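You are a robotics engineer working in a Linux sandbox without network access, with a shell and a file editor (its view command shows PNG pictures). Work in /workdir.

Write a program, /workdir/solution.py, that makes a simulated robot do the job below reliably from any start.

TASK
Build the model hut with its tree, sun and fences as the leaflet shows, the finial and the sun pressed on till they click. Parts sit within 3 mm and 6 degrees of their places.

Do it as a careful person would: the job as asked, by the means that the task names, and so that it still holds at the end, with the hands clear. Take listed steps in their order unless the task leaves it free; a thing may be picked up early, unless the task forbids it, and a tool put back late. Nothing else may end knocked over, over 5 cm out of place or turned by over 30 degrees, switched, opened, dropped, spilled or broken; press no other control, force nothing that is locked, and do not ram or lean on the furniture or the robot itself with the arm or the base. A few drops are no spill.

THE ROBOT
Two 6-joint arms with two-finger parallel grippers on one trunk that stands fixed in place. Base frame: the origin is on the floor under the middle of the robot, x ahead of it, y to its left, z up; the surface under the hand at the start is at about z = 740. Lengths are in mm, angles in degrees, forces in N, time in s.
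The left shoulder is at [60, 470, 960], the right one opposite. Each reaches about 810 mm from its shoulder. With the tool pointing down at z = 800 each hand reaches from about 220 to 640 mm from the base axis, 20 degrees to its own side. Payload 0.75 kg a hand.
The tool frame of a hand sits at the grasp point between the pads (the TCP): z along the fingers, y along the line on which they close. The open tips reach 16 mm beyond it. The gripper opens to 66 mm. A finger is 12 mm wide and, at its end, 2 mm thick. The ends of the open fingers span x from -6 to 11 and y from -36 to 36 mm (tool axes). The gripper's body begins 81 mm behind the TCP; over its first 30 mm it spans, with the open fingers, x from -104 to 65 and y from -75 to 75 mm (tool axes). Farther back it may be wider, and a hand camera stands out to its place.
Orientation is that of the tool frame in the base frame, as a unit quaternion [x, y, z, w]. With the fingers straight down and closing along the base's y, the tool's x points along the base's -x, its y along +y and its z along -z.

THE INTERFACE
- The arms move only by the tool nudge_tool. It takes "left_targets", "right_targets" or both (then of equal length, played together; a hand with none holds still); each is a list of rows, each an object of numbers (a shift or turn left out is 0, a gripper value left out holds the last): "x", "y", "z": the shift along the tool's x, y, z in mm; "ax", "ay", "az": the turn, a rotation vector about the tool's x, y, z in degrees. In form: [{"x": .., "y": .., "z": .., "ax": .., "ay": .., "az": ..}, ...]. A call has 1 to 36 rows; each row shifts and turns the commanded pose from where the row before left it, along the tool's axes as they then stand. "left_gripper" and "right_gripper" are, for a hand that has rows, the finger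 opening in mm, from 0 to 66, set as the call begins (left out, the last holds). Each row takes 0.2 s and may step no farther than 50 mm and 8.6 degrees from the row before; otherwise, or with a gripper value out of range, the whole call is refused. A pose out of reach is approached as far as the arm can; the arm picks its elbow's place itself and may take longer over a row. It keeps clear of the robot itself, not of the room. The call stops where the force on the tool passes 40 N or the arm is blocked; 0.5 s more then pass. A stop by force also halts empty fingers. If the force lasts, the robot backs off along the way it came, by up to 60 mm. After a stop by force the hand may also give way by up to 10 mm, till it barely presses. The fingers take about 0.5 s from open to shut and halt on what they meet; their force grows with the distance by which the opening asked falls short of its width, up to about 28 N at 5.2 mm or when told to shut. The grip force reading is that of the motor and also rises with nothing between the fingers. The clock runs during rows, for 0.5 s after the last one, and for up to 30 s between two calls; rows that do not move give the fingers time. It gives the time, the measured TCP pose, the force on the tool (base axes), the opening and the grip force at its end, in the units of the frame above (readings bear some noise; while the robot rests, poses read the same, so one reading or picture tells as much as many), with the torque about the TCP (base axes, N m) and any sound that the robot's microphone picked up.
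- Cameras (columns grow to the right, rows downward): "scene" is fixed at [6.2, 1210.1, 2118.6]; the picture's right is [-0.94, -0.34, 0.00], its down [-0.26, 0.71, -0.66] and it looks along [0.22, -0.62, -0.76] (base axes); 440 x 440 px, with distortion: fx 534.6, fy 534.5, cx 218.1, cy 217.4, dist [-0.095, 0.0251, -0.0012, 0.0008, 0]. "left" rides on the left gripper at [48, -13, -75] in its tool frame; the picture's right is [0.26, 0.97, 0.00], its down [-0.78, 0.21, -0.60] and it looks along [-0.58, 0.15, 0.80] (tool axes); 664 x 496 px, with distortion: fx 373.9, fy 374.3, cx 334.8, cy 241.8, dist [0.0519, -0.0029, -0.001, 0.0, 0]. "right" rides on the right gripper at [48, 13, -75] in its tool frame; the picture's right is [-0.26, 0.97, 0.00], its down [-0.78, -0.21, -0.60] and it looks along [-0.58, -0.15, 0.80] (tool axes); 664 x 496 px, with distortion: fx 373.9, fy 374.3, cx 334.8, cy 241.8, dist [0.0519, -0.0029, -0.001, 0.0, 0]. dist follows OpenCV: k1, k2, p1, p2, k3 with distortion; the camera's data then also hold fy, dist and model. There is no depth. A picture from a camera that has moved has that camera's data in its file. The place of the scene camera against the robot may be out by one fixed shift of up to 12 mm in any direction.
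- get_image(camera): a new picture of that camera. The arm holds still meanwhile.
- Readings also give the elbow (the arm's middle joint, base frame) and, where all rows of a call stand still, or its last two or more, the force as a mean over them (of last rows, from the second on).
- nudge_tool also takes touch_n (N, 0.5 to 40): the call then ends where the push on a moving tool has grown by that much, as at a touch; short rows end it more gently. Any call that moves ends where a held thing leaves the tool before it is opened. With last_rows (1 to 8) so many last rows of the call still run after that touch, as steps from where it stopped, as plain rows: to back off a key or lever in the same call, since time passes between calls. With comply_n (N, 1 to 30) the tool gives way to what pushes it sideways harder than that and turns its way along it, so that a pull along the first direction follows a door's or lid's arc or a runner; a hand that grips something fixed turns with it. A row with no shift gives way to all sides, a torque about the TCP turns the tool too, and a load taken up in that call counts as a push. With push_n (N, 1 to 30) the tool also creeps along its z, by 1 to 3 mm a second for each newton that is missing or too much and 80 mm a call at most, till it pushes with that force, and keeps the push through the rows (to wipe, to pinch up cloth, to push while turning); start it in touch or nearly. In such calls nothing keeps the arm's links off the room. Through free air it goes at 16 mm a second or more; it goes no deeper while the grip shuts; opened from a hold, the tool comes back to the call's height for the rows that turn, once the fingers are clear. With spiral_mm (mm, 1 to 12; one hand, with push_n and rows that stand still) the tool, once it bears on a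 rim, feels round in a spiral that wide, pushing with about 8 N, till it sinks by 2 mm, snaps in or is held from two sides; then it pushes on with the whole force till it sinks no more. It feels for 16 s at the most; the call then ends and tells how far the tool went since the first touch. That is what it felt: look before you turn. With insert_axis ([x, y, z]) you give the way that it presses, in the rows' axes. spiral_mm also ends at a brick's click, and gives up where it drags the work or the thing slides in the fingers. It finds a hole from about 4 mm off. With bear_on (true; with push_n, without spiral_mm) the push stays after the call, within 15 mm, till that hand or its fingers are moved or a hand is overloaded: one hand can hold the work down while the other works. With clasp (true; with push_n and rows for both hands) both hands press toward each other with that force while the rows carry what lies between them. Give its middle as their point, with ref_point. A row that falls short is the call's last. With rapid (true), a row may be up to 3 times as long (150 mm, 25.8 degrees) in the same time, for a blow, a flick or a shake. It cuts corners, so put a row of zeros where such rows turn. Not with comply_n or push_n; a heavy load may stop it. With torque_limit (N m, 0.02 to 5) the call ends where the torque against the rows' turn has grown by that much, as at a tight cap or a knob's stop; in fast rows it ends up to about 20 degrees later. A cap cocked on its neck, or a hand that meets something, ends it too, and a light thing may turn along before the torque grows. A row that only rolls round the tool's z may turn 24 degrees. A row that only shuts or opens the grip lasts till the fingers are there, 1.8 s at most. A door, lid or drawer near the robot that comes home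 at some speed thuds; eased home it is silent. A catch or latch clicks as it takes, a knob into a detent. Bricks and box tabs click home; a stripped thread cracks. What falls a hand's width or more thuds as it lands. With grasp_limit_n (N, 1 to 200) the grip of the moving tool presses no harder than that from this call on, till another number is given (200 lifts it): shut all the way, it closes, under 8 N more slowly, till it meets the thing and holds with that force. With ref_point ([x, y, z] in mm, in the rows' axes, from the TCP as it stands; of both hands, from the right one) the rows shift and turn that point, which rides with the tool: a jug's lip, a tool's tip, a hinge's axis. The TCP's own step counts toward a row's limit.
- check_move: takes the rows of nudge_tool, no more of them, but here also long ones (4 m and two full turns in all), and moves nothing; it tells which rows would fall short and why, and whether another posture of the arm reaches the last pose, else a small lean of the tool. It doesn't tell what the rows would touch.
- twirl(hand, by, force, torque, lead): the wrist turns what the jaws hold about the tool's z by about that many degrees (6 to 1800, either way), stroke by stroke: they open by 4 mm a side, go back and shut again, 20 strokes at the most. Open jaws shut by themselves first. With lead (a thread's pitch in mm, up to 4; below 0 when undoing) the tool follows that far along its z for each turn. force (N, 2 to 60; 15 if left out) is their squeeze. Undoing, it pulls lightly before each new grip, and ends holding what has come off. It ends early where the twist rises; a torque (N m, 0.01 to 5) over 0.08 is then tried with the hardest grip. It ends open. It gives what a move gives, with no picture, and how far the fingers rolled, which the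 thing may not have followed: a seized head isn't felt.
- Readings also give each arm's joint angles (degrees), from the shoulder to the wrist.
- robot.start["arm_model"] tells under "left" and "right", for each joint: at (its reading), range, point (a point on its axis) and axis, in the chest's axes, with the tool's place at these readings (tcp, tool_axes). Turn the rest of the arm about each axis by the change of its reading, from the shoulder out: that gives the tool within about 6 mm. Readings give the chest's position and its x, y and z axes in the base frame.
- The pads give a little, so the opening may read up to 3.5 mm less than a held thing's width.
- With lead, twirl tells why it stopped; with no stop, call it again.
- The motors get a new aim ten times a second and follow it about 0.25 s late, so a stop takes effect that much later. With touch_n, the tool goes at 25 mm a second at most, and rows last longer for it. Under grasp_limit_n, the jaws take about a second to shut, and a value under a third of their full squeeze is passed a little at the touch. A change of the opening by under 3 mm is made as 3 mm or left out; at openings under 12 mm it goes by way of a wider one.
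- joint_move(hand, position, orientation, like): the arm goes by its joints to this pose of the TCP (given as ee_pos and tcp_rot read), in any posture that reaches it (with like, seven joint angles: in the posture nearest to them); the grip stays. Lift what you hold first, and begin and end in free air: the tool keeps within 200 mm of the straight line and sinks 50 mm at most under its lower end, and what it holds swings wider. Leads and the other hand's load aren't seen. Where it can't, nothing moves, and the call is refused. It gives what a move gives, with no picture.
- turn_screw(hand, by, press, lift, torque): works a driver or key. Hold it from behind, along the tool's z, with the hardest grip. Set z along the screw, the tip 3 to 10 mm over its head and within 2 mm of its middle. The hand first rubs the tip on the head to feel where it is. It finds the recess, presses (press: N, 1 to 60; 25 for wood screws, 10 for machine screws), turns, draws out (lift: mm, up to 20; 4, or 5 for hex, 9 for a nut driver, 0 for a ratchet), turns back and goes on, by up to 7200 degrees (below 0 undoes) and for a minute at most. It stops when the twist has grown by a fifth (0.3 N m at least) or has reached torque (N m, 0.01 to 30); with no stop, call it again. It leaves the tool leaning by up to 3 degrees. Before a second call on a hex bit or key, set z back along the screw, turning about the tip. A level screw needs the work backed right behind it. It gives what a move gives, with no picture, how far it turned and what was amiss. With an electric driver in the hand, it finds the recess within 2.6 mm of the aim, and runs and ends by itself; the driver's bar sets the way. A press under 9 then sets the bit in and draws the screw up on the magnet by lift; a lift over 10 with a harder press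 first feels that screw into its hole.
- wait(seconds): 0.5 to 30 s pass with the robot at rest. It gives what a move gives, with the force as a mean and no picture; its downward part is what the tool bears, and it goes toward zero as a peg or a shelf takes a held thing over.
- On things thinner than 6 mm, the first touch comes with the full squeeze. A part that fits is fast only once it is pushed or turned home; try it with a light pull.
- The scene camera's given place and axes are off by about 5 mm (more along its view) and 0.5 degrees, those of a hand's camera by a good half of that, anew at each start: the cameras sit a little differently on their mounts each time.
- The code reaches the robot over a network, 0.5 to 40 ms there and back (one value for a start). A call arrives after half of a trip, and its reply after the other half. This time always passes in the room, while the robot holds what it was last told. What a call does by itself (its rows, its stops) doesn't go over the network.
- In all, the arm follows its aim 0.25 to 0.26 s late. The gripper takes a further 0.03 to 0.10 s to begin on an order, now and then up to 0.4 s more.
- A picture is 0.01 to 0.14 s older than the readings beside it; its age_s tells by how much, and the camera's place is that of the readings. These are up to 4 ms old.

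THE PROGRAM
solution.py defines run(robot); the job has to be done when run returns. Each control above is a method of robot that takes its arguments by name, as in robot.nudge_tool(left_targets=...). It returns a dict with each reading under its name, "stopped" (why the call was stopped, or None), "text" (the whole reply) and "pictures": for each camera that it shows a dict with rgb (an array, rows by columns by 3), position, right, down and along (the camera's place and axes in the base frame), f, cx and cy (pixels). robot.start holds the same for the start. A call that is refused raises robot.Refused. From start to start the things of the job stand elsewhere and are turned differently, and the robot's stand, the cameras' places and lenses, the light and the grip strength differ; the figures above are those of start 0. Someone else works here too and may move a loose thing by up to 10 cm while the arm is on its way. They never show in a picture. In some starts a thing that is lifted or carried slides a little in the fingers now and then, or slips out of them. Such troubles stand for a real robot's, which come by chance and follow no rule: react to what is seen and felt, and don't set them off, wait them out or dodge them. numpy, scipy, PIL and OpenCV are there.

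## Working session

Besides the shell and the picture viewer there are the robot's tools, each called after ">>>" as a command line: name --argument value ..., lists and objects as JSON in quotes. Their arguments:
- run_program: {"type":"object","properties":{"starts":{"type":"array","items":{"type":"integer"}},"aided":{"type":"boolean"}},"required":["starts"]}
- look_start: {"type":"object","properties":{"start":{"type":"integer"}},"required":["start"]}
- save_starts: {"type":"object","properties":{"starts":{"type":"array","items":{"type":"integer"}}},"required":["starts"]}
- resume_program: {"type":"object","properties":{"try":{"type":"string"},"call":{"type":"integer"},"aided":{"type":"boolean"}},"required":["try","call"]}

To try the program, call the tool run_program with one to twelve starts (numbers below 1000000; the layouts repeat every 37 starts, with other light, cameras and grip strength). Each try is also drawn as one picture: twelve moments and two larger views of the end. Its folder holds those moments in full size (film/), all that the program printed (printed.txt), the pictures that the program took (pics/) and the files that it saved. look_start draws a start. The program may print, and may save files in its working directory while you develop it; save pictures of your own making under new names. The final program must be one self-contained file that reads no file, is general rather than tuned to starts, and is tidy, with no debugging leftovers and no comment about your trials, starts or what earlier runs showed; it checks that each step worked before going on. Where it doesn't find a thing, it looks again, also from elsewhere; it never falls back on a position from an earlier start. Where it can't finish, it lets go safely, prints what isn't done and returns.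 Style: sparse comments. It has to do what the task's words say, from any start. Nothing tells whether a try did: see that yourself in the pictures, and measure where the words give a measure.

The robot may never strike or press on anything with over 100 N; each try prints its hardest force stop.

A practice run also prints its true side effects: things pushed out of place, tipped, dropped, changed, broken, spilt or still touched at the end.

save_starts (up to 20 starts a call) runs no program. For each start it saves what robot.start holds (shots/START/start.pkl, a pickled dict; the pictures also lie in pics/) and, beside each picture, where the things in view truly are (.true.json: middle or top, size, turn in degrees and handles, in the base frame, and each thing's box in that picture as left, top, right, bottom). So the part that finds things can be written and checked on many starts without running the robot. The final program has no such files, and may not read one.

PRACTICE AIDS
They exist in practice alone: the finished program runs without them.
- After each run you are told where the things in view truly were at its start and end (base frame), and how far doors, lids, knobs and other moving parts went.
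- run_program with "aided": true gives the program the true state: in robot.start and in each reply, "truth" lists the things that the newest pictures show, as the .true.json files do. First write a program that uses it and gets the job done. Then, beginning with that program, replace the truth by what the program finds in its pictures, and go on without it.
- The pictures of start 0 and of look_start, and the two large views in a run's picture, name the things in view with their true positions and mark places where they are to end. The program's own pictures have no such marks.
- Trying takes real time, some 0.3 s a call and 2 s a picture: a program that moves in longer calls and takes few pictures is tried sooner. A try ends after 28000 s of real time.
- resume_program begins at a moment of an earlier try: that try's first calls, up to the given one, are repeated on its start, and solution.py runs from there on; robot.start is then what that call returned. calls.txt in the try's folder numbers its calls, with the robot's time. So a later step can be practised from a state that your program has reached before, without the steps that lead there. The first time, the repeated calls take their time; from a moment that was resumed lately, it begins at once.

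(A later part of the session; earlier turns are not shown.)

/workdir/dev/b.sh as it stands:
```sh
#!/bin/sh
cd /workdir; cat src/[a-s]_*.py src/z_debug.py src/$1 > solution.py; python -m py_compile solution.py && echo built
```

```bash
cd /workdir; cat src/d_weigh.py src/e_plan.py
```

```text
# ---------------------------------------------------------------- finding loose parts

POCKET = np.array([0.3, 0.3, 0.15, 0.4, 0.4, 1.0])
LOOSE = np.array([2.5, 2.5, 0.2, 0.3, 0.3, 0])
SETTLED = np.array([0.3, 0.3, 0.3, 0.5, 0.5, 1.0])
LOOK_ALIKES = [{'red', 'brown', 'orange', 'yellow'}, {'cream', 'white'}, {'leaf'}, {'blue'}]


def paint(image, polygons, value, grow=0):
    for polygon in polygons:
        points = np.round(np.clip(polygon, -4000, 4000) * 8).astype(np.int32)
        cv2.fillConvexPoly(image, points, value, shift=3)
        if grow:
            cv2.polylines(image, [points], True, value, grow, shift=3)
    return image


def unexplained(world, picture, part):
    """Where a picture has the part's colour with nothing known to account for it, and where it can tell at all."""
    colour = part.shape.colour
    alike = next(group for group in LOOK_ALIKES if colour in group)
    found, clear = picture.mask(colour).copy(), np.ones_like(picture.mask(colour))
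    for shape, T in [(b.shape, b.pose()) for b in world.known() if b.sure and b is not part] + [world.leaflet]:
        if shape.colour in alike or shape is LEAFLET:
            paint(clear, picture.outlines(shape, T), 0, 5)
    for shape, T in picture.fingers():
        paint(clear, picture.outlines(shape, picture.pose() @ T), 0, 3)
    found = cv2.morphologyEx(found & clear, cv2.MORPH_OPEN, np.ones((3, 3), np.uint8))
    return found, clear & (found | (1 - cv2.erode(picture.mask('black'), np.ones((9, 9), np.uint8))))


def ground_height(world, points):
    return np.max([np.where((np.abs(carry(inv(b.pose()), points)[..., :2]) < b.shape.points.max(0)[:2]).all(-1), b.pose()[2, 3], TABLE)
                   for b in world.boards], 0)


def standing(world, part, place, R=None):
    return frame((*place[:2], ground_height(world, place) - part.shape.points[:, 2].min()), R)


def likely_places(world, pictures, part):
    """Points where the pictures agree on a patch of the part's colour and size."""
    size = np.sort(np.ptp(part.shape.points, axis=0))
    grid = np.mgrid[200:760:4, -780:780:4]
    masks, places = [unexplained(world, p, part) for p in pictures], []
    inner, outer = (max(1, int(w / 8)) * 2 + 1 for w in (0.6 * size[1], 1.3 * size[2] + 16))
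    for z in TABLE + size[0] / 2 + np.array([0, 12, 24]):
        P, votes, seen = level(grid.reshape(2, -1).T, z), 0, 0.7
        for picture, (found, clear) in zip(pictures, masks):
            uv = picture.project(P).round().astype(int)
            u, v = np.clip(uv, 0, picture.size - 1).T
            inside = picture.inside(uv, 0)
            votes, seen = votes + found[v, u] * inside, seen + clear[v, u] * inside
        share = (votes / seen).reshape(grid.shape[1:]).astype(np.float32) ** 2
        score = cv2.blur(share, (inner, inner)) - cv2.blur(share, (outer, outer))
        peaks = np.argwhere((score == cv2.dilate(score, np.ones((9, 9)))) & (score > 0.04))
        places += [(score[i, j], np.r_[grid[:, i, j], z]) for i, j in peaks]
    chosen = []
    for score, place in sorted(places, key=lambda p: -p[0]):
        if all(norm(place - other) > 20 + size[2] / 2 for _, other in chosen):
            chosen.append((score, place))

    def standing_there(place):
        T = standing(world, part, place)
        return np.sort([world.attempt(picture, part, T, LOOSE)[0] for picture in pictures])[-3:].mean()

    return [place for _, place in sorted(chosen[:12], key=lambda c: -c[0] - (part.kind is FINIAL and standing_there(c[1])))[:3]]


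def attitudes(kind):
    if kind.turns:
        faces = [np.eye(3), rx(180)] + [rx(90) @ rz(a) for a in (0, 90, 180, 270)]
        return [rz(yaw) @ R for R in faces for yaw in range(0, 360, 12)]
    k = np.arange(260)
    z = 1 - (1 if kind is LARGE_CROWN else 2) * k / 259
    return [swing(UP, axis) for axis in np.c_[np.sqrt(1 - z * z)[:, None] * np.c_[np.cos(2.4 * k), np.sin(2.4 * k)], z]]


class Patch:
    """A small window of a picture round the patch of colour that is nearest to a place."""
    SIZE = 100

    def __init__(self, world, picture, part, place):
        self.picture, self.shape, self.camera = picture, part.shape, picture.pose()
        found, clear = unexplained(world, picture, part)
        if part.sure:
            found = paint(found, picture.outlines(part.shape, part.pose()), 1) & clear
        self.range = carry(inv(self.camera), place)[2]
        self.zoom = self.SIZE / (2 * (1.7 * part.shape.radius + 14) * picture.focal[0] / self.range)
        self.origin = picture.project(place[None])[0] - self.SIZE / 2 / self.zoom
        M = np.c_[np.eye(2), -self.origin] * self.zoom
        found, self.clear = (cv2.warpAffine(m, M, (self.SIZE,) * 2) for m in (found, clear))
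        count, labels, stats, centres = cv2.connectedComponentsWithStats(found)
        weight = stats[:, 4] * np.exp(-np.square(norm(centres - self.SIZE / 2) / (0.25 * self.SIZE)))
        weight[0] = 0
        self.mask = ((weight > 0.3 * weight.max())[labels]).astype(np.uint8)
        self.centre = np.argwhere(self.mask).mean(0)[::-1] if self.mask.sum() > 20 else None
        self.filled = cv2.drawContours(self.mask.copy(), cv2.findContours(self.mask, cv2.RETR_EXTERNAL, cv2.CHAIN_APPROX_NONE)[0], -1, 1, -1)
        bright = cv2.warpAffine(picture.smooth.max(2), M, (self.SIZE,) * 2) * cv2.erode(self.filled, np.ones((3, 3)))
        around = cv2.morphologyEx(bright, cv2.MORPH_CLOSE, cv2.getStructuringElement(cv2.MORPH_ELLIPSE, (21, 21)))
        dark = cv2.GaussianBlur((1 - (bright + 5) / (around + 5)) * (bright > 0), (0, 0), 1.3)
        _, darkness, _, self.spot = cv2.minMaxLoc(dark)
        self.spotted = np.clip((darkness - 0.15) / 0.15, 0, 1)

    def hole_conflict(self, T):
        """From 0 to 1: a dark spot that is not the hole under a part at T, or that hole in view with no dark spot."""
        facing = T[:3, 2] @ unit(T[:3, 3] - self.camera[:3, 3])
        uv = np.clip((self.picture.project(T[None, :3, 3])[0] - self.origin) * self.zoom, 0, self.SIZE - 1)
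        miss = min(1, norm(uv - self.spot) / 14) if facing > 0 else 1
        return self.spotted * miss + (1 - self.spotted) * np.clip(3 * facing - 1, 0, 1) * self.clear[int(uv[1]), int(uv[0])]

    def compare(self, T):
        """The overlap with the shape at T, and two rows of the equations for the shift that centres it."""
        drawn = paint(np.zeros_like(self.mask), [(P - self.origin) * self.zoom for P in self.picture.outlines(self.shape, T)], 1) & self.clear
        moments = cv2.moments(drawn, True)
        if not moments['m00']:
            return 0, np.zeros((2, 4))
        overlap = (drawn & self.filled).sum() / (drawn | self.filled).sum()
        miss = (self.centre - np.array([moments['m10'], moments['m01']]) / moments['m00']) / self.zoom
        P = carry(inv(self.camera), carry(T, self.shape.middle))
        rows = np.c_[np.eye(2), -P[:2] / P[2]] @ self.camera[:3, :3].T
        return overlap, np.c_[rows, miss * P[2] / self.picture.focal]


def identify(world, pictures, part, place):
    """Finds the pose of a part near a place from close pictures; tells whether it did."""
    patches = [patch for patch in (Patch(world, p, part, place) for p in pictures) if patch.centre is not None]
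    guesses, fits, kind = [], [], part.kind

    def likeness(T):
        buried = carry(T, part.shape.points)[:, 2].min() < TABLE - 8
        return np.mean([patch.compare(T)[0] - 0.6 * kind.hollow * patch.hole_conflict(T) for patch in patches] or [0]) - buried

    def rated(T, sigma, board=None, bonus=0.0):
        saved = world.save()
        world.put(part, T, sigma, board, T if bonus else T @ frame(part.shape.middle))
        for picture in pictures:
            world.align(picture, [part])
        support = [marks.support(p, part.shape.colour) for p in pictures for _, marks, _ in world.sightings(p, [part])]
        support, state, fitted = np.mean(support) if len(support) > 1 else 0, world.save(), part.pose()
        world.restore(saved)
        return support + likeness(fitted) + bonus * min(1, 2.5 - abs(fitted - T)[2, 3]), support, state, fitted

    if part.T is not None and norm(part.middle() - place) < 15:
        fits.append(rated(part.pose(), 2 * SETTLED, part.parent))
    middle = place
    for R in attitudes(kind) if len(patches) > 1 else ():
        T = frame(middle - R @ part.shape.middle, R)
        for _ in range(2 if guesses else 4):
            rows = np.vstack([patch.compare(T)[1] for patch in patches])
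            T[:3, 3] += np.linalg.solve(rows[:, :3].T @ rows[:, :3] + 0.01 * np.eye(3), rows[:, :3].T @ rows[:, 3])
        middle = middle if guesses else carry(T, part.shape.middle)
        guesses.append((likeness(T), T))
    guesses.sort(key=lambda g: -g[0])
    fits += [rated(T, (3, 3, 3, 7, 7, 7 * bool(kind.turns))) for score, T in guesses[:12 if kind.turns else 4] if score > 0.35]
    if not kind.turns and all(fit[1] < 0.75 for fit in fits):
        fits += [rated(standing(world, part, place + (x, y, 0)), 0.3 * LOOSE) for x in range(-6, 7, 3) for y in range(-6, 7, 3)]
    if not fits:
        return False
    T = max(fits, key=lambda fit: fit[0])[3]
    middle = carry(T, part.shape.middle)
    fits.append(rated(standing(world, part, middle, swing(T[:3, 2], UP) @ T[:3, :3]), LOOSE + (0, 0, 1, 0, 0, 5 * bool(kind.turns)), None, 0.08))
    fits += [rated(T, 2 * POCKET, board, 0.16) for T, board in world.homes(part)
             if norm(carry(T, part.shape.middle) - middle) < max(25, part.shape.radius)]
    _, support, state, _ = max(fits, key=lambda fit: fit[0])
    if support >= kind.seen:
        world.restore(state)
    return support >= kind.seen
# ---------------------------------------------------------------- planning

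PAD = np.array([2.5, 0, 7.0])
LIFT = np.array([0, -1, 0, 0, 1.0, 0])
LIFTS = [(0, 0), (0, 6), (6, 0), (6, 6), (0, 13), (13, 0), (13, 13), (22, 22), (32, 32)]
WAYS_OUT = [UP] + [rz(bearing) @ ry(-steep)[:, 0] for steep in (50, 10) for bearing in range(0, 360, 45)]
ROBOT_STAND = Shape('black').block(np.vstack([level(rect(500, 1400, -50), z) for z in (0, 840)]))


def apart(balls, others):
    return (norm(balls[:, None, :3] - others[:, :3]) - balls[:, 3:] - others[:, 3]).min(initial=np.inf)


class Obstacles:
    """All that one arm has to keep clear of."""

    def __init__(self, world, arm, ignore=(), moved_to=None, floor=TABLE, alone=False):
        self.floor = floor
        things = [(b.shape, (moved_to or {}).get(b, b.pose())) for b in world.known() if b not in ignore]
        things.append((ROBOT_STAND, EYE))
        if world.leaflet:
            things.append(world.leaflet)
        self.things = [(shape, inv(T)) for shape, T in things]
        self.spheres = np.array([(*carry(T, shape.middle), shape.radius) for shape, T in things])
        self.other = np.zeros((0, 4)) if alone else arm.other.balls()[::3] + (0, 0, 0, 25)

    def gaps(self, balls, within=25):
        """The gap between the balls and each thing, the other hand and the floor."""
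        low, high = (balls[:, :3] - balls[:, 3:]).min(0), (balls[:, :3] + balls[:, 3:]).max(0)

        def near(spheres):
            return norm(spheres[:, :3] - np.clip(spheres[:, :3], low, high)) - spheres[:, 3] < within

        gaps = [shape.distance(moved(back, balls), within) if close else within for (shape, back), close in zip(self.things, near(self.spheres))]
        return np.minimum(within, gaps + [apart(balls, self.other[near(self.other)]), low[2] - self.floor])

    def gap(self, balls, within=25):
        return self.gaps(balls, within).min()


def strain(arm, T):
    """How awkward a tool pose is for the arm; infinite where it is out of reach."""
    q = arm.joints(T, exact=False)
    if q is None:
        return np.inf
    room = np.minimum(q - JOINT_LOW, JOINT_HIGH - q)
    return (np.square(np.maximum(0, 1 - room / (20, 15, 30, 40, 22, 25))) @ (3, 3, 3, 2, 3, 3)
            + (q[3] / 120) ** 2 + (q[5] / 300) ** 2)


def route(world, arm, goal, gap):
    """Joint stations that take the arm and its load to the goal, higher and higher until the way is free; None if it never is."""
    obstacles, rng = Obstacles(world, arm, [arm.held], floor=TABLE + 45), np.random.default_rng(0)

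    def balls(q):
        return arm.laden_balls(q, gap)

    def room(q):
        return obstacles.gaps(balls(q), 50)[:-1].min()

    def way_out(q, wanted):
        path = [q]
        while len(path) < 12 and room(path[-1]) < wanted:
            steps = [(arm.joints(frame(10 * way) @ arm.pose(path[-1])), way[2]) for way in WAYS_OUT]
            q = max(((room(q) + 2 * rise, q) for q, rise in steps if q is not None), key=lambda s: s[0], default=(0, None))[1]
            if q is None or room(q) < room(path[-1]) - 0.3:
                break
            path.append(q)
        return path

    def link(start, end, clearance, detours):
        ends = [(balls(q)[:, :3], obstacles.gaps(balls(q), max(8, room(q)))) for q in (start, end)]

        def free(q):
            B = balls(q)
            need = np.min([least - 1.5 + 0.2 * norm(B[:, :3] - P).min() for P, least in ends], 0)
            return (obstacles.gaps(B) >= np.minimum(clearance, need)).all()

        for k, (first, last) in enumerate(LIFTS + list(rng.choice((0, 4, 8, 14), (detours, 2)))):
            detour = [(start + end) / 2 + 16 * LIFT + rng.normal(0, (12, 10, 20, 25, 15, 25))] * (k >= len(LIFTS))
            stations = [start + first * LIFT] * bool(first) + detour + [end + last * LIFT] * bool(last)
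            stations = [np.clip(q, JOINT_LOW, JOINT_HIGH) for q in stations] + [end]
            if all(free(q) for a, b in itertools.pairwise([start] + stations)
                   for q in np.linspace(a, b, int(norm(balls(a) - balls(b)).max() / 14) + 3)[1:]):
                return stations
        return None

    if apart(balls(goal), obstacles.other) < 0:
        return None
    for clearance, wanted, detours in ((22, -50, 0), (22, 22, 0), (22, 40, 40), (14, 14, 0), (14, 30, 40), (9, 20, 20)):
        out, back = way_out(arm.q, wanted), way_out(goal, wanted)[::-1]
        between = link(out[-1], back[0], clearance, detours)
        if between:
            return out[1:] + between + back[1:]
    return None


def viewpoint(world, arm, target, distance, wish, ignore=(), reserved=()):
    """Joints that aim the camera at a point; wish gives the cost of each direction to look from."""
    gaze = unit(np.array([-0.52, 0.14 * arm.sign, 0.84]))
    shapes = [(b.shape, b.pose()) for b in world.known() if b not in ignore and b is not arm.held] + arm.other.shapes()
    shapes = [(shape, inv(T)) for shape, T in shapes if norm(carry(T, shape.middle) - target) < shape.radius + distance]
    around = target + 10 * np.array([(0, 0, 0), (1, 0, 0), (-1, 0, 0), (0, 1, 0), (0, -1, 0)])
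    options = []
    for steep, count in ((90, 1), (72, 6), (55, 12), (40, 12), (25, 18), (12, 18)):
        for bearing in np.arange(count) * 360 / count:
            way = rz(bearing) @ ry(-steep)[:, 0]
            cost, eye = wish(way), target + distance * way
            if cost > 20:
                continue
            cost += 4 * np.any([shape.hides(carry(back, eye), carry(back, around)) for shape, back in shapes] or [[0]], 0).mean()
            for roll in range(0, 360, 30):
                R = rot(way * roll) @ swing(gaze, -way)
                if R[2, 2] < -0.15:
                    T = frame(eye - R @ arm.mount[:3, 3], R)
                    options.append((cost + 0.5 * strain(arm, T) + norm(rotvec(arm.reading[:3, :3].T @ R)) / 300, T))
    obstacles = Obstacles(world, arm, [arm.held])
    obstacles.other = np.vstack([obstacles.other, *reserved])
    for cost, T in sorted(options, key=lambda o: o[0])[:200]:
        q = arm.joints(T) if cost < 50 else None
        if q is not None and obstacles.gap(arm.balls(q, 66)) > 22 and T[2, 3] > TABLE + 85:
            return q
    return None


def backwards(T):
    """The way up that keeps the open fingers beside what lies between them."""
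    return unit(UP - T[2, 1] * T[:3, 1])


class Grasp:
    """A tool pose in a part's frame, with the spins of the part that suit taking and placing it."""

    def __init__(self, tool, width, cost):
        self.tool, self.width, self.cost = tool, width, cost
        self.arm = self.goal = self.start = self.end = self.open_start = self.open_end = None


def grasps(kind, lying=False):
    """A part that lies flat leaves room for the fingertips alone."""
    for height, direction, width, *aside in kind.holds:
        for lean, short in itertools.product(range(-170, 181, 10), (0, 5, 9) if lying else (0,)):
            tool = frame((sum(aside), 0, height), rz(direction) @ ry(-lean) @ DOWN) @ frame(-PAD - (0, 0, short))
            yield Grasp(tool, width, (height - kind.holds[0][0]) / 30 + ((lean - 5) / (35 if lean > 0 else 22)) ** 2 * (abs(lean) < 70)
                        + 6 * (abs(lean) >= 70) + short / 2)


def clear_height(shape, pose, T):
    """How far the tool at T must go back to have its tips above the shape."""
    return max(15, carry(pose, shape.points)[:, 2].max() - carry(T, (2.5, 0, FINGER_TIP))[2] + 14)


def hand_room(obstacles, arm, T, width, rise):
    """The best opening at T and on the way up from it, and what its lack of room costs."""
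    ways = [arm.joints(frame(backwards(T) * h) @ T) for h in (0, 0.3 * rise, 0.65 * rise, rise)]
    best = (np.inf, None)
    if all(q is not None for q in ways):
        for spare in (16, 10, 6):
            opening, room = min(66, width + spare), 7
            for q in ways:
                room = obstacles.gap(arm.balls(q, opening) - (0, 0, -1.5, 0), room)
                if room < 1.2:
                    break
            else:
                best = min(best, (3 / room + 3 / spare, opening))
                if room > 3:
                    break
    return best


def plan_move(world, part, start, goal, depth=0):
    """The grasp that best takes a part from one pose to another, or None."""
    kind, options = part.kind, []
    for arm in world.arms:
        for grasp in grasps(kind, abs(start[2, 2]) < 0.6):
            ends = []
            for pose, rise in ((start, 45), (goal, depth + 20)):
                tools = [(pose @ spin @ grasp.tool, spin) for spin in kind.spins]
                costs = [(max(strain(arm, T), strain(arm, raised(T, rise))) + 6 * T[2, 1] ** 2, spin)
                         for T, spin in tools if T[2, 2] < -0.42 and abs(T[2, 1]) < 0.75]
                ends.append(sorted((c for c in costs if c[0] < np.inf), key=lambda c: c[0]))
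                if not ends[-1]:
                    break
            else:
                options.append((grasp.cost + ends[0][0][0] + ends[1][0][0], arm, grasp, ends))
    rooms = {arm: [Obstacles(world, arm, moved_to={part: T}, alone=True) for T in (start, goal)] for arm in world.arms}
    best = None
    for bound, arm, grasp, ends in sorted(options, key=lambda o: o[0]):
        if best and bound + 1.4 > best.cost:
            break
        chosen = []
        for obstacles, pose, spins in zip(rooms[arm], (start, goal), ends):
            choice = (np.inf,)
            for cost, spin in spins:
                if cost + 0.7 < choice[0]:
                    T = pose @ spin @ grasp.tool
                    tight, opening = hand_room(obstacles, arm, T, grasp.width, clear_height(part.shape, pose, T))
                    choice = min(choice, (cost + tight, spin, opening), key=lambda c: c[0])
            if choice[0] == np.inf:
                break
            chosen.append(choice)
        else:
            grasp.cost += chosen[0][0] + chosen[1][0]
            grasp.goal = goal
            grasp.arm, (_, grasp.start, grasp.open_start), (_, grasp.end, grasp.open_end) = arm, *chosen
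            if best is None or grasp.cost < best.cost:
                best = grasp
    return best
```

```bash
cd /workdir; cat src/e_site.py src/f_look.py
```

```text
# ---------------------------------------------------------------- where to build

def wrist_places(k):
    """Where the wrist can be, in the lawn's frame, while a part goes into seat k, and what each of these grasps costs."""
    seat, rows = SEATS[k], []
    built = [(s.kind.shape, inv(s.T)) for s in SEATS[:k + 1]]
    for grasp in grasps(seat.kind):
        hand = hand_balls(min(66, grasp.width + 8))
        for spin in seat.kind.spins if grasp.cost < 3 else ():
            T = seat.T @ spin @ grasp.tool
            balls = moved(T, hand)
            if balls[:, 2].min() > 3 and all(shape.distance(moved(back, balls), 2) > 1.2 for shape, back in built):
                rows.append((*carry(raised(T, seat.depth + 20), (0, 0, -HAND_LENGTH)), grasp.cost))
    return np.array(rows)


def site_costs(world, sites):
    """How awkward the building is with the lawn at each x, y and yaw."""
    total = np.zeros(len(sites))
    c, s = np.cos(sites[:, 2:] * DEG), np.sin(sites[:, 2:] * DEG)
    for k, seat in enumerate(SEATS):
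        x, y, z, grasp_cost = wrist_places(k).T
        tray = next(entry[1] for entry in PACKING if entry[0] is seat.kind)
        passing = {POST: 4, FENCE: 2.5, TRUNK: 2.5, POLE: 5}.get(seat.kind, 12 if seat.kind.turns else 1.2)
        costs = []
        for arm in world.arms:
            reach = np.sqrt((sites[:, :1] + c * x - s * y - arm.shoulder[0]) ** 2 + (sites[:, 1:2] + s * x + c * y - arm.shoulder[1]) ** 2
                            + (world.lawn.T[2, 3] + z - arm.shoulder[2]) ** 2)
            cost = grasp_cost + np.square(np.maximum(0, reach - 540) / 35) + 15 * (reach > STRETCH - 6)
            costs.append(cost.min(1) + passing * (arm.side != tray))
        total += np.min(costs, 0)
    return total


def slide_poses(start, goal):
    way = untwist(inv(start) @ goal)
    n = int(max(norm(way[:3]) / 12, norm(way[3:]) / 4)) + 1
    return [blend(start, goal, k / n) for k in range(n + 1)]


def slide_length(start, goal):
    return norm(untwist(inv(start) @ goal) * (1, 1, 0, 0, 0, 2))


def choose_site(world):
    """The pose to slide the lawn to."""
    start = world.lawn.pose()
    shifts = np.mgrid[-200:21:10, -140:141:10, -45:46:7.5].reshape(3, -1).T
    sites = shifts + (*start[:2, 3], heading(start[:3, 0]))
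    front = min(carry(tray.pose(), tray.shape.points)[:, 0].min() for tray in world.trays.values())
    front = min(front - 40, carry(start, LAWN.shape.points)[:, 0].min() - 1)
    kept = sites[:, 0] - np.abs(150 * np.cos(sites[:, 2] * DEG)) - np.abs(100 * np.sin(sites[:, 2] * DEG)) > front
    shifts, sites = shifts[kept], sites[kept]
    costs = site_costs(world, sites) + norm(shifts[:, :2]) / 100 + np.abs(shifts[:, 2]) / 15 + shifts.any(1)
    corners = rect(300, 200)
    rim = np.vstack([np.linspace(a, b, 20) for a, b in zip(corners, np.roll(corners, 1, 0))])
    rim = level(np.vstack([level(rim, z) for z in (-20, -10, 0)]), 0)
    obstacles = Obstacles(world, world.arms[0], [world.lawn], floor=0, alone=True)
    need = min(14, obstacles.gap(moved(start, rim)) - 1)
    for k in np.argsort(costs):
        goal = frame((*sites[k, :2], start[2, 3]), rz(sites[k, 2]))
        if all(obstacles.gap(moved(T, rim)) > need for T in slide_poses(goal, start)):
            return goal
    return start


def lawn_grip(world, goal):
    """The arm, its pose in the lawn's frame with a finger in each of two sockets, and how far it can slide the lawn."""
    poses, options = slide_poses(world.lawn.pose(), goal), []
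    for arm in world.arms:
        obstacles = Obstacles(world, arm, [world.lawn], alone=True)
        for rib, spin, lean in itertools.product(range(0, 360, 90), (90, -90), range(-24, 25, 8)):
            tool = frame((*HUT, -3), rz(rib)) @ frame((0, 42, 0), rz(spin) @ ry(-lean) @ DOWN) @ frame((-2.7, 0, 4 - FINGER_TIP))
            strains = []
            for T in [raised(poses[0], 40)] + poses:
                strains.append(strain(arm, T @ tool))
                if strains[-1] > 4 or obstacles.gap(moved(T @ tool, hand_balls(66))) < 8:
                    strains.pop()
                    break
            if len(strains) > min(3, len(poses)):
                cost = max(strains) + (lean / 16) ** 2 + 10 * (len(poses) + 1 - len(strains)) / len(poses)
                options.append((cost, arm, tool, poses[len(strains) - 2]))
    return min(options, key=lambda o: o[0])[1:] if options else None


# ---------------------------------------------------------------- passing parts on

def resting_poses(world, part, arms):
    """Upright poses on level places with room for a part, within easy reach of these arms."""
    kind, cloud = part.kind, part.shape.cloud[:, :3]
    front = min(carry(tray.pose(), tray.shape.points)[:, 0].min() for tray in world.trays.values())
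    grid = np.mgrid[front + 10:600:10, -480:481:10].reshape(2, -1).T
    cost = np.max([np.abs(norm(grid - arm.shoulder[:2]) - 420) for arm in arms], 0)
    bottom = cloud[:, 2].min()
    foot = cloud[(cloud[:, 2] < bottom + 0.1) & (norm(cloud[:, :2]) < (40 if kind.turns else 28))]
    rims = LAWN.shape.edges[LAWN.shape.edges[:, 12] == RIM]
    holes = [carry(world.lawn.pose(), np.vstack(np.linspace(rims[:, :3], rims[:, 3:6], 6)))] * bool(kind.turns or norm(foot[:, :2]).max() < 15)
    holes += [carry(world.trays[tray].pose() @ frame(at, rz(yaw)), other.shape.cloud[other.shape.cloud[:, 2] < 1, :3])
              for other, tray, at, yaw in PACKING if at[2] or other is LARGE_ROOF]
    holes = cKDTree(np.vstack(holes)[:, :2])
    foot, body = (np.vstack([P + step for step in level(circle(r, n=8), 0)]) for P, r in ((foot, 16 if kind is SUN else 7), (part.shape.points, 14)))
    obstacles = Obstacles(world, arms[0], [part, *world.boards], floor=0, alone=True)
    yaws = range(0, 180, 45) if kind.turns == 2 else (0, 45) if kind.turns else (0,)
    poses = []
    for place, yaw in itertools.product(grid[np.argsort(cost)], yaws):
        T = frame((*place, 0), rz(yaw))
        if any(norm(untwist(inv(T) @ other) * (1, 1, 0, 0, 0, 1)) < 35 for other in poses):
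            continue
        ground = ground_height(world, carry(T, foot)).min()
        T = raised(T, ground - bottom)
        if (ground_height(world, carry(T, body)).max() == ground and holes.query(carry(T, foot)[:, :2])[0].min() > 5
                and obstacles.gap(moved(T, part.shape.cloud)) > 16):
            poses.append(T)
            if len(poses) == 16 + 6 * len(yaws):
                break
    return poses


def cradle_poses(world, part):
    """Poses of a round part laid on its side in the mouth of an empty pocket."""
    height, _, width = part.kind.holds[0]
    others = Obstacles(world, world.arms[0], [part, *world.boards], floor=0, alone=True)
    poses = []
    for kind, tray, at, _ in PACKING:
        mouth = world.trays[tray].pose() @ frame((*at[:2], math.sqrt(width ** 2 / 4 - 100)))
        if kind in (POST, TRUNK) and others.gap(np.array([[*mouth[:3, 3], width / 2]])) > 8 and norm(mouth[:3, 3] - part.middle()) > 30:
            step = 90 if kind is POST and part.kind is not SUN else 45
            poses += [mouth @ turn(rz(yaw) @ ry(92)) @ frame((0, 0, -height)) for yaw in range(0, 360, step)]
    return poses


def plan_leg(world, part, goal, depth, rested=0):
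    """The next move of a part: to the goal itself, or to a rest from which it gets there better."""
    start = part.pose()
    tilt = angle(start[:3, 2], UP)
    best = None if part.kind is SUN and tilt > 5 else plan_move(world, part, start, goal, depth)
    least = best.cost if best else np.inf
    detour = 2.5 + 3 * rested + 10 * (part.shape.colour == 'yellow')
    if least < detour + 3:
        return best
    ends = [plan_move(world, part, T, T, depth) for T in (goal, start)]
    if ends[0] is None:
        return None
    routes = [(rest, goal, depth) for rest in resting_poses(world, part, [end.arm for end in ends if end])]
    if tilt > 45 and part.kind in (SUN, SMALL_CROWN):
        cradles = [(rest, frame(rest[:3, 3]), 0) for rest in cradle_poses(world, part)]
        routes = cradles if tilt > 125 else routes + cradles
    for k, (rest, end, depth) in enumerate(routes):
        if k >= 3 and least < detour + 4 + k / 2:
            break
        first = plan_move(world, part, start, rest)
        second = first and first.cost + detour < least and plan_move(world, part, rest, end, depth)
        if second and max(first.cost, second.cost) + detour < least:
            best, least = first, max(first.cost, second.cost) + detour
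    return best


# ---------------------------------------------------------------- looking

NUDGED = FLAT * (0.4, 0.4, 0, 0, 0, 0.15)
SWAY, SHIFT = np.array([0.1, 0.1, 0, 0.35, 0.35, 0]), np.array([0.5, 0.5, 0, 0.1, 0.1, 0])
# Where each camera aims across the table, from how far, and with what tilt and roll.
OVERVIEW = {'left': [(70, 430, -5, 0), (70, 380, 0, -45), (240, 380, -20, 30), (400, 400, -25, 0), (400, 380, -15, 60), (560, 380, -20, -40)],
            'right': [(70, 400, 10, 0), (70, 340, 25, 45), (-100, 380, -10, -30), (-270, 400, -25, 0), (-270, 380, -15, -60), (-430, 380, -20, 40)]}


class Surveyor:
    """Moves the cameras about and keeps the world up to date."""

    def __init__(self, robot):
        self.robot, self.world = robot, World(robot)
        self.arms, self.lawn = self.world.arms, self.world.lawn
        self.rounds, self.random = 0, np.random.default_rng(1)

    def picture(self, arm):
        picture = Picture(arm, self.robot.get_image(camera=arm.side)['pictures'][arm.side])
        arm.q = picture.q
        return picture

    def travel(self, arm, q, gap=None):
        if not self.reaches(arm, q, gap):
            self.park(arm.other)
            if not self.reaches(arm, q, gap):
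                raise Trouble('no free way for the %s arm' % arm.side)

    def reaches(self, arm, q, gap=66):
        """Takes an arm to q if there is a way."""
        gap = None if arm.held else gap
        stations = q is not None and route(self.world, arm, q, max(gap or 0, arm.gap))
        if stations:
            self.checked(arm, arm.sweep(stations, gap=gap, rest=1))
            arm.catch_up()
        return bool(stations)

    def checked(self, arm, done):
        part = arm.held
        if part and arm.gap < 0.75 * arm.held_width - 1:
            arm.held = part.parent = part.T = None
            part.sure = False
            raise Trouble('the %s slipped out of the fingers' % part.kind.name)
        if not done:
            raise Trouble('the arm was stopped')

    def park(self, arm):
        """Takes an arm to its own side; the other one goes first where it is in the way."""
        for mover in (arm, arm.other, arm):
            q = mover.joints(frame((300, 470 * mover.sign, 1060), DOWN))
            if (norm(q - mover.q) < 8 or self.reaches(mover, q, None)) and mover is arm:
                return
        raise Trouble('the %s arm cannot get out of the way' % arm.side)

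    def overview(self, arm):
        """Pictures of an arm's half of the table, from other places each round."""
        self.park(arm.other)
        pictures = []
        for view in OVERVIEW[arm.side]:
            for scatter in (self.rounds > 1, 0.5, 0):
                x, y, distance, tilt, roll = (470, *view) + scatter * self.random.normal(0, (30, 25, 15, 5, 20))
                target = np.array([x, y, TABLE + 20])
                R = rz(heading(target - arm.shoulder)) @ ry(-tilt) @ DOWN @ rz(roll)
                gaze = unit(np.array([-0.5, 0.135 * arm.sign, 0.86]))
                if self.reaches(arm, arm.joints(frame(target - R @ (distance * gaze + arm.mount[:3, 3]), R))):
                    pictures.append(self.picture(arm))
                    break
        if len(pictures) < 2:
            raise Trouble('the %s hand cannot look round' % arm.side)
        greys = np.vstack([p.table_colour() for p in pictures])
        arm.balance = np.median(greys / greys[:, 1:2], 0).astype(np.float32)
        for picture in pictures[:3]:
            self.world.see_fingers(picture)
        return pictures

    def locate(self, board, pictures):
        world = self.world
        if board.T is not None:
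            world.loosen(board, 2 * NUDGED)

        def seen():
            return max(world.update(p, [board]).get(board, 0) for p in pictures) >= board.kind.seen

        if not seen():
            world.find_board(board, pictures)
            if not seen() and (board is self.lawn or board.T is None):
                raise Trouble('the %s is not in sight' % board.kind.name)

    def confirm(self, part, pictures):
        """Tells whether the pictures agree with a part being where it is taken to be."""
        world, support = self.world, []
        for picture in pictures:
            saved = world.save()
            world.loosen(part, SETTLED)
            support += world.align(picture, [part]).values()
            world.restore(saved)
        return not support or np.sort(support)[-2:].mean() > part.kind.seen

    def survey(self):
        """Looks over the whole table, and closely at each part that is not where it is taken to be."""
        world, pictures = self.world, []
        self.rounds += 1
        self.park(self.arms[1])
        for arm in self.arms:
            taken = self.overview(arm)
            self.locate(self.lawn, taken[:3])
            self.locate(world.trays[arm.side], taken[1:])
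            pictures += taken
        if world.leaflet is None:
            world.find_leaflet(pictures)
            for part, (_, side, at, yaw) in zip(world.parts, PACKING):
                world.put(part, world.trays[side].pose() @ frame(at, rz(yaw)), POCKET if at[2] else LOOSE, world.trays[side])
                part.sure = True
        fast = [carrier for seat in world.filled for carrier in world.carriers(seat)] + [arm.held for arm in self.arms]
        missing = [part for part in world.parts if part not in fast and not (part.sure and self.confirm(part, pictures))]
        for part in missing:
            part.sure = False
        for part in sorted(missing, key=lambda p: -p.shape.radius):
            self.search(part, pictures)

    def search(self, part, pictures):
        world = self.world
        leads = likely_places(world, pictures, part)
        if part.T is not None and all(norm(part.middle() - place) > 25 for place in leads[:2]):
            leads.insert(0 if part in world.filled.values() else 1, part.middle())
        if any(self.examine(part, place) for place in leads):
            world.filled = {seat: other for seat, other in world.filled.items() if other is not part}
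        elif part in world.filled.values():
            part.sure = True

    def views(self, arm, place, distance, count, ignore=()):
        """Pictures of a place from several sides."""
        pictures, ways, liked = [], [], self.random.normal(0, 0.3, 3) * (self.rounds > 1)

        def wish(way):
            return abs(way[2] - 0.8) + way @ liked + sum(4 * max(0, 1 - angle(way, w) / 65) for w in ways)

        for _ in range(count):
            q = viewpoint(self.world, arm, place, distance, wish, ignore)
            if q is None:
                break
            ways.append(unit(carry(arm.pose(q), arm.mount[:3, 3]) - place))
            if self.reaches(arm, q):
                pictures.append(self.picture(arm))
                self.world.update(pictures[-1], self.world.boards)
        return pictures

    def nearest_arm(self, place):
        arm = min(self.arms, key=lambda a: norm(a.shoulder - place))
        self.park(arm.other)
        return arm

    def examine(self, part, place):
        pictures = self.views(self.nearest_arm(place), place, 170 + part.shape.radius, 3, [part])
        part.sure = False
        for _ in range(1 + (part.kind is SUN)):  # Glare can hide its flat face until its outline is known.
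            part.sure = len(pictures) > 1 and identify(self.world, pictures, part, place)
        return part.sure

    def refit(self, pictures, part, sigma, axes=None, seat=None):
        """Fits a part, and those that carry its seat, which may have shifted a little or else a good deal; gives the part's support."""
        world, saved, best = self.world, self.world.save(), (-1,)
        others = world.neighbours(seat) if seat else []
        stacks = [[world.filled[s] for s in world.stack(SEATS[k]) if s is not seat] for k in (seat.on if seat else ())]
        riding = [part] * bool(seat and seat.over_peg and part.parent is self.lawn)
        watched, weak = [part] + [stack[-1] for stack in stacks], []
        for widening in (1, 4, 10):
            world.loosen(part, (widening if part in weak else 1) * sigma, axes)
            for board in world.boards:
                world.loosen(board, min(widening, 2.5) * NUDGED)
            for other in others:
                world.loosen(other, 0.4 * SETTLED)
            for foot, *above in stacks:
                scale = min(widening, 3 if foot.kind.turns else 7) if set(weak) & {foot, *above, *riding} else 1
                world.loosen(foot, scale * (SHIFT if foot.kind is LARGE_ROOF else SWAY), along=above + riding)
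            results = [world.update(p, [*world.boards, part, *others]) for p in pictures]
            support = {b: [r[b] for r in results if b in r] or [int(b is not part)] for b in watched}
            means = [np.mean(s) for s in support.values()]
            if np.mean(means) > best[0] + 0.008 * widening:
                best = np.mean(means), means, world.save()
            world.restore(saved)
            weak = weak or [b for b in watched if min(support[b]) < 0.75]
            if not weak or widening > 1 and min(best[1]) > 0.75:
                break
        world.restore(best[2])
        return best[1][0]
```

```bash
cd /workdir; cat src/[a-s]_*.py > /tmp/final.py; python - <<'EOF'
import ast, collections, re
src=open('/tmp/final.py').read()
t=ast.parse(src)
loads=collections.Counter(); stores={}
for n in ast.walk(t):
    if isinstance(n,ast.Name):
        if isinstance(n.ctx,ast.Load): loads[n.id]+=1
        else: stores.setdefault(n.id,n.lineno)
    elif isinstance(n,ast.Attribute):
        if isinstance(n.ctx,ast.Load): loads[n.attr]+=1
        else: stores.setdefault(n.attr,n.lineno)
    elif isinstance(n,(ast.FunctionDef,ast.ClassDef)):
        stores.setdefault(n.name,n.lineno)
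print([(k,v) for k,v in stores.items() if not loads[k]])
# unused args / locals per function
for f in ast.walk(t):
    if isinstance(f,ast.FunctionDef):
        used={n.id for n in ast.walk(f) if isinstance(n,ast.Name) and isinstance(n.ctx,ast.Load)}
        st={n.id for n in ast.walk(f) if isinstance(n,ast.Name) and isinstance(n.ctx,ast.Store)}
        args={a.arg for a in f.args.args}
        un=(st|args)-used-{'_','self'}
        if un: print(f.name,f.lineno,un)
lines=src.split('\n')
print(len(lines), max(map(len,lines)), sum(len(l)>140 for l in lines))
for i,l in enumerate(lines):
    if l.startswith('# -----'): print(i+1,repr(lines[i-2]),repr(lines[i-1]),l)
EOF
python -m pyflakes /tmp/final.py 2>&1 | head; python -m pycodestyle --version; cat src/z_debug.py | head -140; cat dev/b.sh
```

```text
[('run', 2296), ('_', 630), ('edge', 788)]
__init__ 1177 {'count'}
2307 159 17
21 '' '' # ---------------------------------------------------------------- geometry
236 '' '' # ---------------------------------------------------------------- the kit
367 '            Seat(SUN, POLE_AT, 127, 0, 12, 3.5, 0, (12,))]' '         + [Seat(FENCE, (HUT[0] + x, -80), -10, 0, 10, (31, 3), (2.5, 12)) for x in (56, -56)])' # ---------------------------------------------------------------- arms
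634 '' '' # ---------------------------------------------------------------- pictures
824 '' '' # ---------------------------------------------------------------- the world
1095 '    def find_leaflet(self, pictures):' "        self.leaflet = LEAFLET, self.best_place(pictures, np.array([0, -216, 24, 216]), TABLE, {'white': 2}, range(-20, 21, 2), 0, True)" # ---------------------------------------------------------------- finding loose parts
1263 '        world.restore(state)' '    return support >= kind.seen' # ---------------------------------------------------------------- planning
1473 '' '' # ---------------------------------------------------------------- where to build
1558 '' '' # ---------------------------------------------------------------- passing parts on
1630 '' '' # ---------------------------------------------------------------- looking
1818 '' '' # ---------------------------------------------------------------- handling
1973 '' '' # ---------------------------------------------------------------- putting parts in
2214 '' '' # ---------------------------------------------------------------- the job
python3.13: No module named pyflakes


import pickle, time, os, traceback, functools
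np.set_printoptions(precision=2, suppress=True, linewidth=220)
LOG = open('log.txt', 'w', buffering=1); T0 = time.time(); COUNT = [0, 0]
def log(*a): print('%4d %4.0f' % (COUNT[1], time.time() - T0), *a, file=LOG)
def dump(w):
    ix = lambda p: None if p is None else ('a', w.arms.index(p)) if isinstance(p, Arm) else ('b', w.bodies.index(p))
    return dict(arms=[{k: (ix(v) if k == 'held' else {a: b for a, b in v.items() if a != 'pictures'} if k == 'reply' else v.copy() if hasattr(v, 'copy') else v) for k, v in vars(a).items() if k not in ('robot', 'other')} for a in w.arms],
                bodies=[(ix(b.parent), b.T, (b in w.filled.values(), b.sure)) for b in w.bodies], filled={SEATS.index(s): w.bodies.index(p) for s, p in w.filled.items()}, cov=w.cov.copy(), leaflet=w.leaflet and w.leaflet[1])
def undump(w, d):
    ix = lambda p: None if p is None else (w.arms if p[0] == 'a' else w.bodies)[p[1]]
    for a, v in zip(w.arms, d['arms']): vars(a).update(v); a.held = ix(v['held']); a.par = a.par.copy()
    for b, (p, T, placed) in zip(w.bodies, d['bodies']): b.parent, b.T, (_, b.sure) = ix(p), T, placed or (False, False)
    w.filled = {SEATS[k]: w.bodies[i] for k, i in d.get('filled', {}).items()}
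    w.cov = d['cov'].copy()
    if d['leaflet'] is not None: w.leaflet = (LEAFLET, d['leaflet'])
class Counting:
    def __init__(s, robot): s.r, s.start, s.Refused = robot, robot.start, robot.Refused
    def __getattr__(s, name):
        def call(**k):
            r = getattr(s.r, name)(**k); COUNT[1] += 1
            if name == 'get_image': s.image = r
            if name != 'get_image' and (r.get('stopped') or any(w in r['text'] for w in ('out of reach', 'click', 'thud', 'ound', 'crack'))):
                log('REPLY', r.get('stopped'), [l for l in r['text'].split('\n') if not l.startswith(('left_', 'right_', 'chest', 't:'))])
            return r
        return call
os.makedirs('dbg', exist_ok=True)
_picture = Surveyor.picture
def picture(self, arm):
    p = _picture(self, arm); COUNT[0] += 1; p.n = COUNT[0]
    data = dict(self.robot.image['pictures'][arm.side]); data['rgb'] = cv2.imencode('.png', data['rgb'])[1]
    d = dump(self.world); d['cov'] = d['cov'].astype(np.float32)
    pickle.dump(dict(side=arm.side, data=data, state=d), open('dbg/%03d.pkl' % p.n, 'wb'))
    return p
Surveyor.picture = picture
def save_fit(w, p):
    if hasattr(p, 'n'): pickle.dump([(b.pose() if b.T is not None else None) for b in w.bodies] + [p.pose(), p.arm.eye()], open('dbg/%03d.fit' % p.n, 'wb'))
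def short(name): return ''.join(w[0] for w in name.split()) if ' ' in name else name[:3]
_update = World.update
def update(self, p, bodies):
    r = _update(self, p, bodies); save_fit(self, p)
    log('   pic', getattr(p, 'n', 0), p.arm.side[0], ' '.join('%s:%.0f' % (short(b.kind.name), 100 * v) for b, v in r.items()))
    return r
World.update = update
def after(cls, name, note):
    f = getattr(cls, name)
    def g(self, *a, **k):
        r = f(self, *a, **k); note(self, r, *a, **k); return r
    setattr(cls, name, g)
def before(cls, name, note):
    f = getattr(cls, name)
    def g(self, *a, **k):
        note(self, *a, **k); return f(self, *a, **k)
    setattr(cls, name, g)
def pose_text(T): return '%s yaw %.0f tilt %.1f' % (T[:3, 3].round(1), heading(T[:3, 0]), angle(T[:3, 2], UP))
def rel(self, seat, part, nominal=False):
    T = inv(self.lawn.pose() @ seat.T if nominal else self.world.seat_pose(seat)) @ part.pose(); yaw = heading(T[:3, 0]); k = part.kind.turns
    return untwist(T @ turn(rz(-round(yaw * k / 360) * 360 / k if k else -yaw)))
after(Surveyor, 'refit', lambda s, r, pics, *a, **k: [save_fit(s.world, p) for p in pics])
before(Handler, 'take', lambda s, part, g: log('TAKE', part.kind.name, g.arm.side, 'cost %.1f' % g.cost, 'lean %.0f' % angle(g.tool[:3, 2], -UP), carry(g.tool, PAD), g.width, g.open_start, g.open_end, 'from', pose_text(part.pose()), 'to', g.goal[:3, 3].round(), 'pic', COUNT[0] + 1))
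after(Handler, 'take', lambda s, r, part, g: log(' held', g.arm.gap, untwist(part.T @ g.tool)))
after(Handler, 'set_down', lambda s, r, *a: log(' set down'))
before(Handler, 'put_away', lambda s, arm: log('PUT AWAY', arm.held.kind.name))
before(Handler, 'slide_lawn', lambda s, goal: log('SLIDE', pose_text(s.lawn.pose()), 'to', pose_text(goal)))
after(Handler, 'slide_lawn', lambda s, r, goal: log(' slid', pose_text(s.lawn.pose())))
before(Surveyor, 'survey', lambda s: log('SURVEY', s.rounds + 1, 'pic', COUNT[0] + 1))
after(Surveyor, 'examine', lambda s, r, part, place: log('EXAMINE', part.kind.name, r, place.round(), pose_text(part.pose()) if part.T is not None else None, 'pic', COUNT[0]))
SEAT = [None]
before(Fitter, 'shove', lambda s, arm, T: log(' SHOVE', arm.side, (T - arm.pose())[:3, 3]))
after(Fitter, 'shove', lambda s, r, arm, T: log(' shoved', (T - arm.pose())[:3, 3]))
after(Handler, 'lower', lambda s, r, arm, T, slack: log('    lower', r, (arm.pose() - T)[:3, 3], arm.reply[arm.side + '_force']))
after(Fitter, 'measure', lambda s, r, seat: log('MEASURE', seat.kind.name, *[(inv(s.lawn.pose() @ k.T) @ s.world.filled[k].pose() @ frame(k.kind.shape.middle))[:2, 3] for k in s.world.stack(seat)], 'pic', COUNT[0]))
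def _seen(s, r, arm, pictures=(), seat=None):
    seat = SEAT[0]
    if pictures: log(' sight %.2f' % r, 'hold', untwist(turn(DOWN) @ arm.held.T)[:3], 'rel', rel(s, seat, arm.held), 'seat', (inv(s.lawn.pose() @ seat.T) @ s.world.seat_pose(seat))[:3, 3], 'pic', COUNT[0])
    elif r < 0.6: log(' weak hold %.2f' % r, 'pic', COUNT[0])
after(Handler, 'see_held', _seen)
before(Fitter, 'mate', lambda s, arm, seat, g: SEAT.__setitem__(0, seat))
after(Fitter, 'enter', lambda s, r, arm, seat, e: log(' ENTER', short(seat.kind.name), r, e.way, e.tilt, rel(s, seat, arm.held)))
before(Fitter, 'press', lambda s, arm, T, f: log(' PRESS', arm.side, 'lean %.0f' % angle(T[:3, 2], -UP), f))
after(Fitter, 'lock', lambda s, r, seat: log('LOCK', r))
after(Fitter, 'gauge', lambda s, r, arm, part, seat: log('GAUGE', seat.kind.name, '%.2f' % r, rel(s, seat, part), 'misfit %.2f' % part.misfit(s.lawn.pose() @ seat.T), 'pic', COUNT[0]))
after(Builder, 'inspect', lambda s, r: log('INSPECT', ' '.join('%s:%.2f' % (short(seat.kind.name), p.misfit(s.lawn.pose() @ seat.T)) for seat, p in s.world.filled.items())))
before(Builder, 'fill', lambda s, seat: checkpoint(s, 'seat%d' % SEATS.index(seat)))
before(Builder, 'lock', lambda s, seat: checkpoint(s, 'lock%d' % SEATS.index(seat)))
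_build = Builder.build
def build(self):
    try: _build(self)
    except Exception as e:
        where = ' < '.join(f.name for f in traceback.extract_tb(e.__traceback__)[::-1] if f.name not in ('g', 'build'))
        log('TROUBLE', e, '|', where if isinstance(e, Trouble) else traceback.format_exc(), 'pic', COUNT[0]); checkpoint(self, 'trouble%d' % self.rounds); raise
Builder.build = build
TRACE = [None]
_enter = Fitter.enter
def enter(self, arm, seat, e):
    TRACE[0] = (self, seat)
    try: return _enter(self, arm, seat, e)
    finally: TRACE[0] = None
Fitter.enter = enter
def traced(arm, r, poses, **k):
    if TRACE[0] and arm.held:
        s, seat = TRACE[0]; S = inv(s.world.seat_pose(seat)); log('    at', rel(s, seat, arm.held), 'err', carry(S, arm.held.pose()[:3, 3]) - carry(S, (poses[-1] @ arm.held.T)[:3, 3]), 'F', arm.reply[arm.side + '_force'])
    elif 'lead' in k and np.any(k['lead']): log('    lead', k['lead'], 'err', arm.pose()[:3, 3] - poses[-1][:3, 3], 'F', arm.reply.get(arm.side + '_mean force'), arm.reply[arm.side + '_force'], arm.gap)
after(Arm, 'trace', traced)
SERVO = open('servo.pkl', 'ab', buffering=0)
_follow = Arm.follow
def follow(arm, path, lead=None, **k):
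    q0, side0, m = arm.q, arm.band_side.copy(), arm.band_middle.copy()
    r = _follow(arm, path, lead, **k)
    pickle.dump(dict(call=COUNT[1], arm=arm.side, q0=q0, side0=side0, side=arm.band_side.copy(), m=m, path=np.array(path), lead=lead, q=arm.q, aim=solve(arm.shoulder, arm.command), done=r, rest=k.get('rest', 0), held=arm.held and arm.held.kind.name, F=arm.reply[arm.side + '_force']), SERVO)
    return r
Arm.follow = follow
def checkpoint(self, name):
    d = dump(self.world); d['job'] = dict(rounds=self.rounds, lawn_moves=self.lawn_moves); d['locked'] = [SEATS.index(s) for s in self.locked]
    pickle.dump(d, open('dbg/%d.state' % COUNT[1], 'wb')); log('   CHECKPOINT', name, 'call', COUNT[1])
def resumed(robot, run, call, skip=True):
    c = Counting(robot); d = pickle.load(open('/workdir/runs/%s/dbg/%d.state' % (run, call), 'rb'))
    c.start = pickle.load(open('/workdir/shots/0/start.pkl', 'rb')); h = Builder(c); c.start = robot.start
    COUNT[1] = call; undump(h.world, d); vars(h).update(d.get('job', dict(rounds=1, lawn_moves=5))); h.locked = {SEATS[k]: True for k in d.get('locked', [11])}
    for a in h.arms: a.note(robot.start)
    if skip: h.survey = lambda f=h.survey, n=[]: f() if n else n.append(1)
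    return h
_run = run
def run(robot): _run(Counting(robot))
def go_on(h):
    globals()['Builder'] = lambda robot: h
    _run(h.robot)
#!/bin/sh
cd /workdir; cat src/[a-s]_*.py src/z_debug.py src/$1 > solution.py; python -m py_compile solution.py && echo built
python3.13: No module named pycodestyle
```

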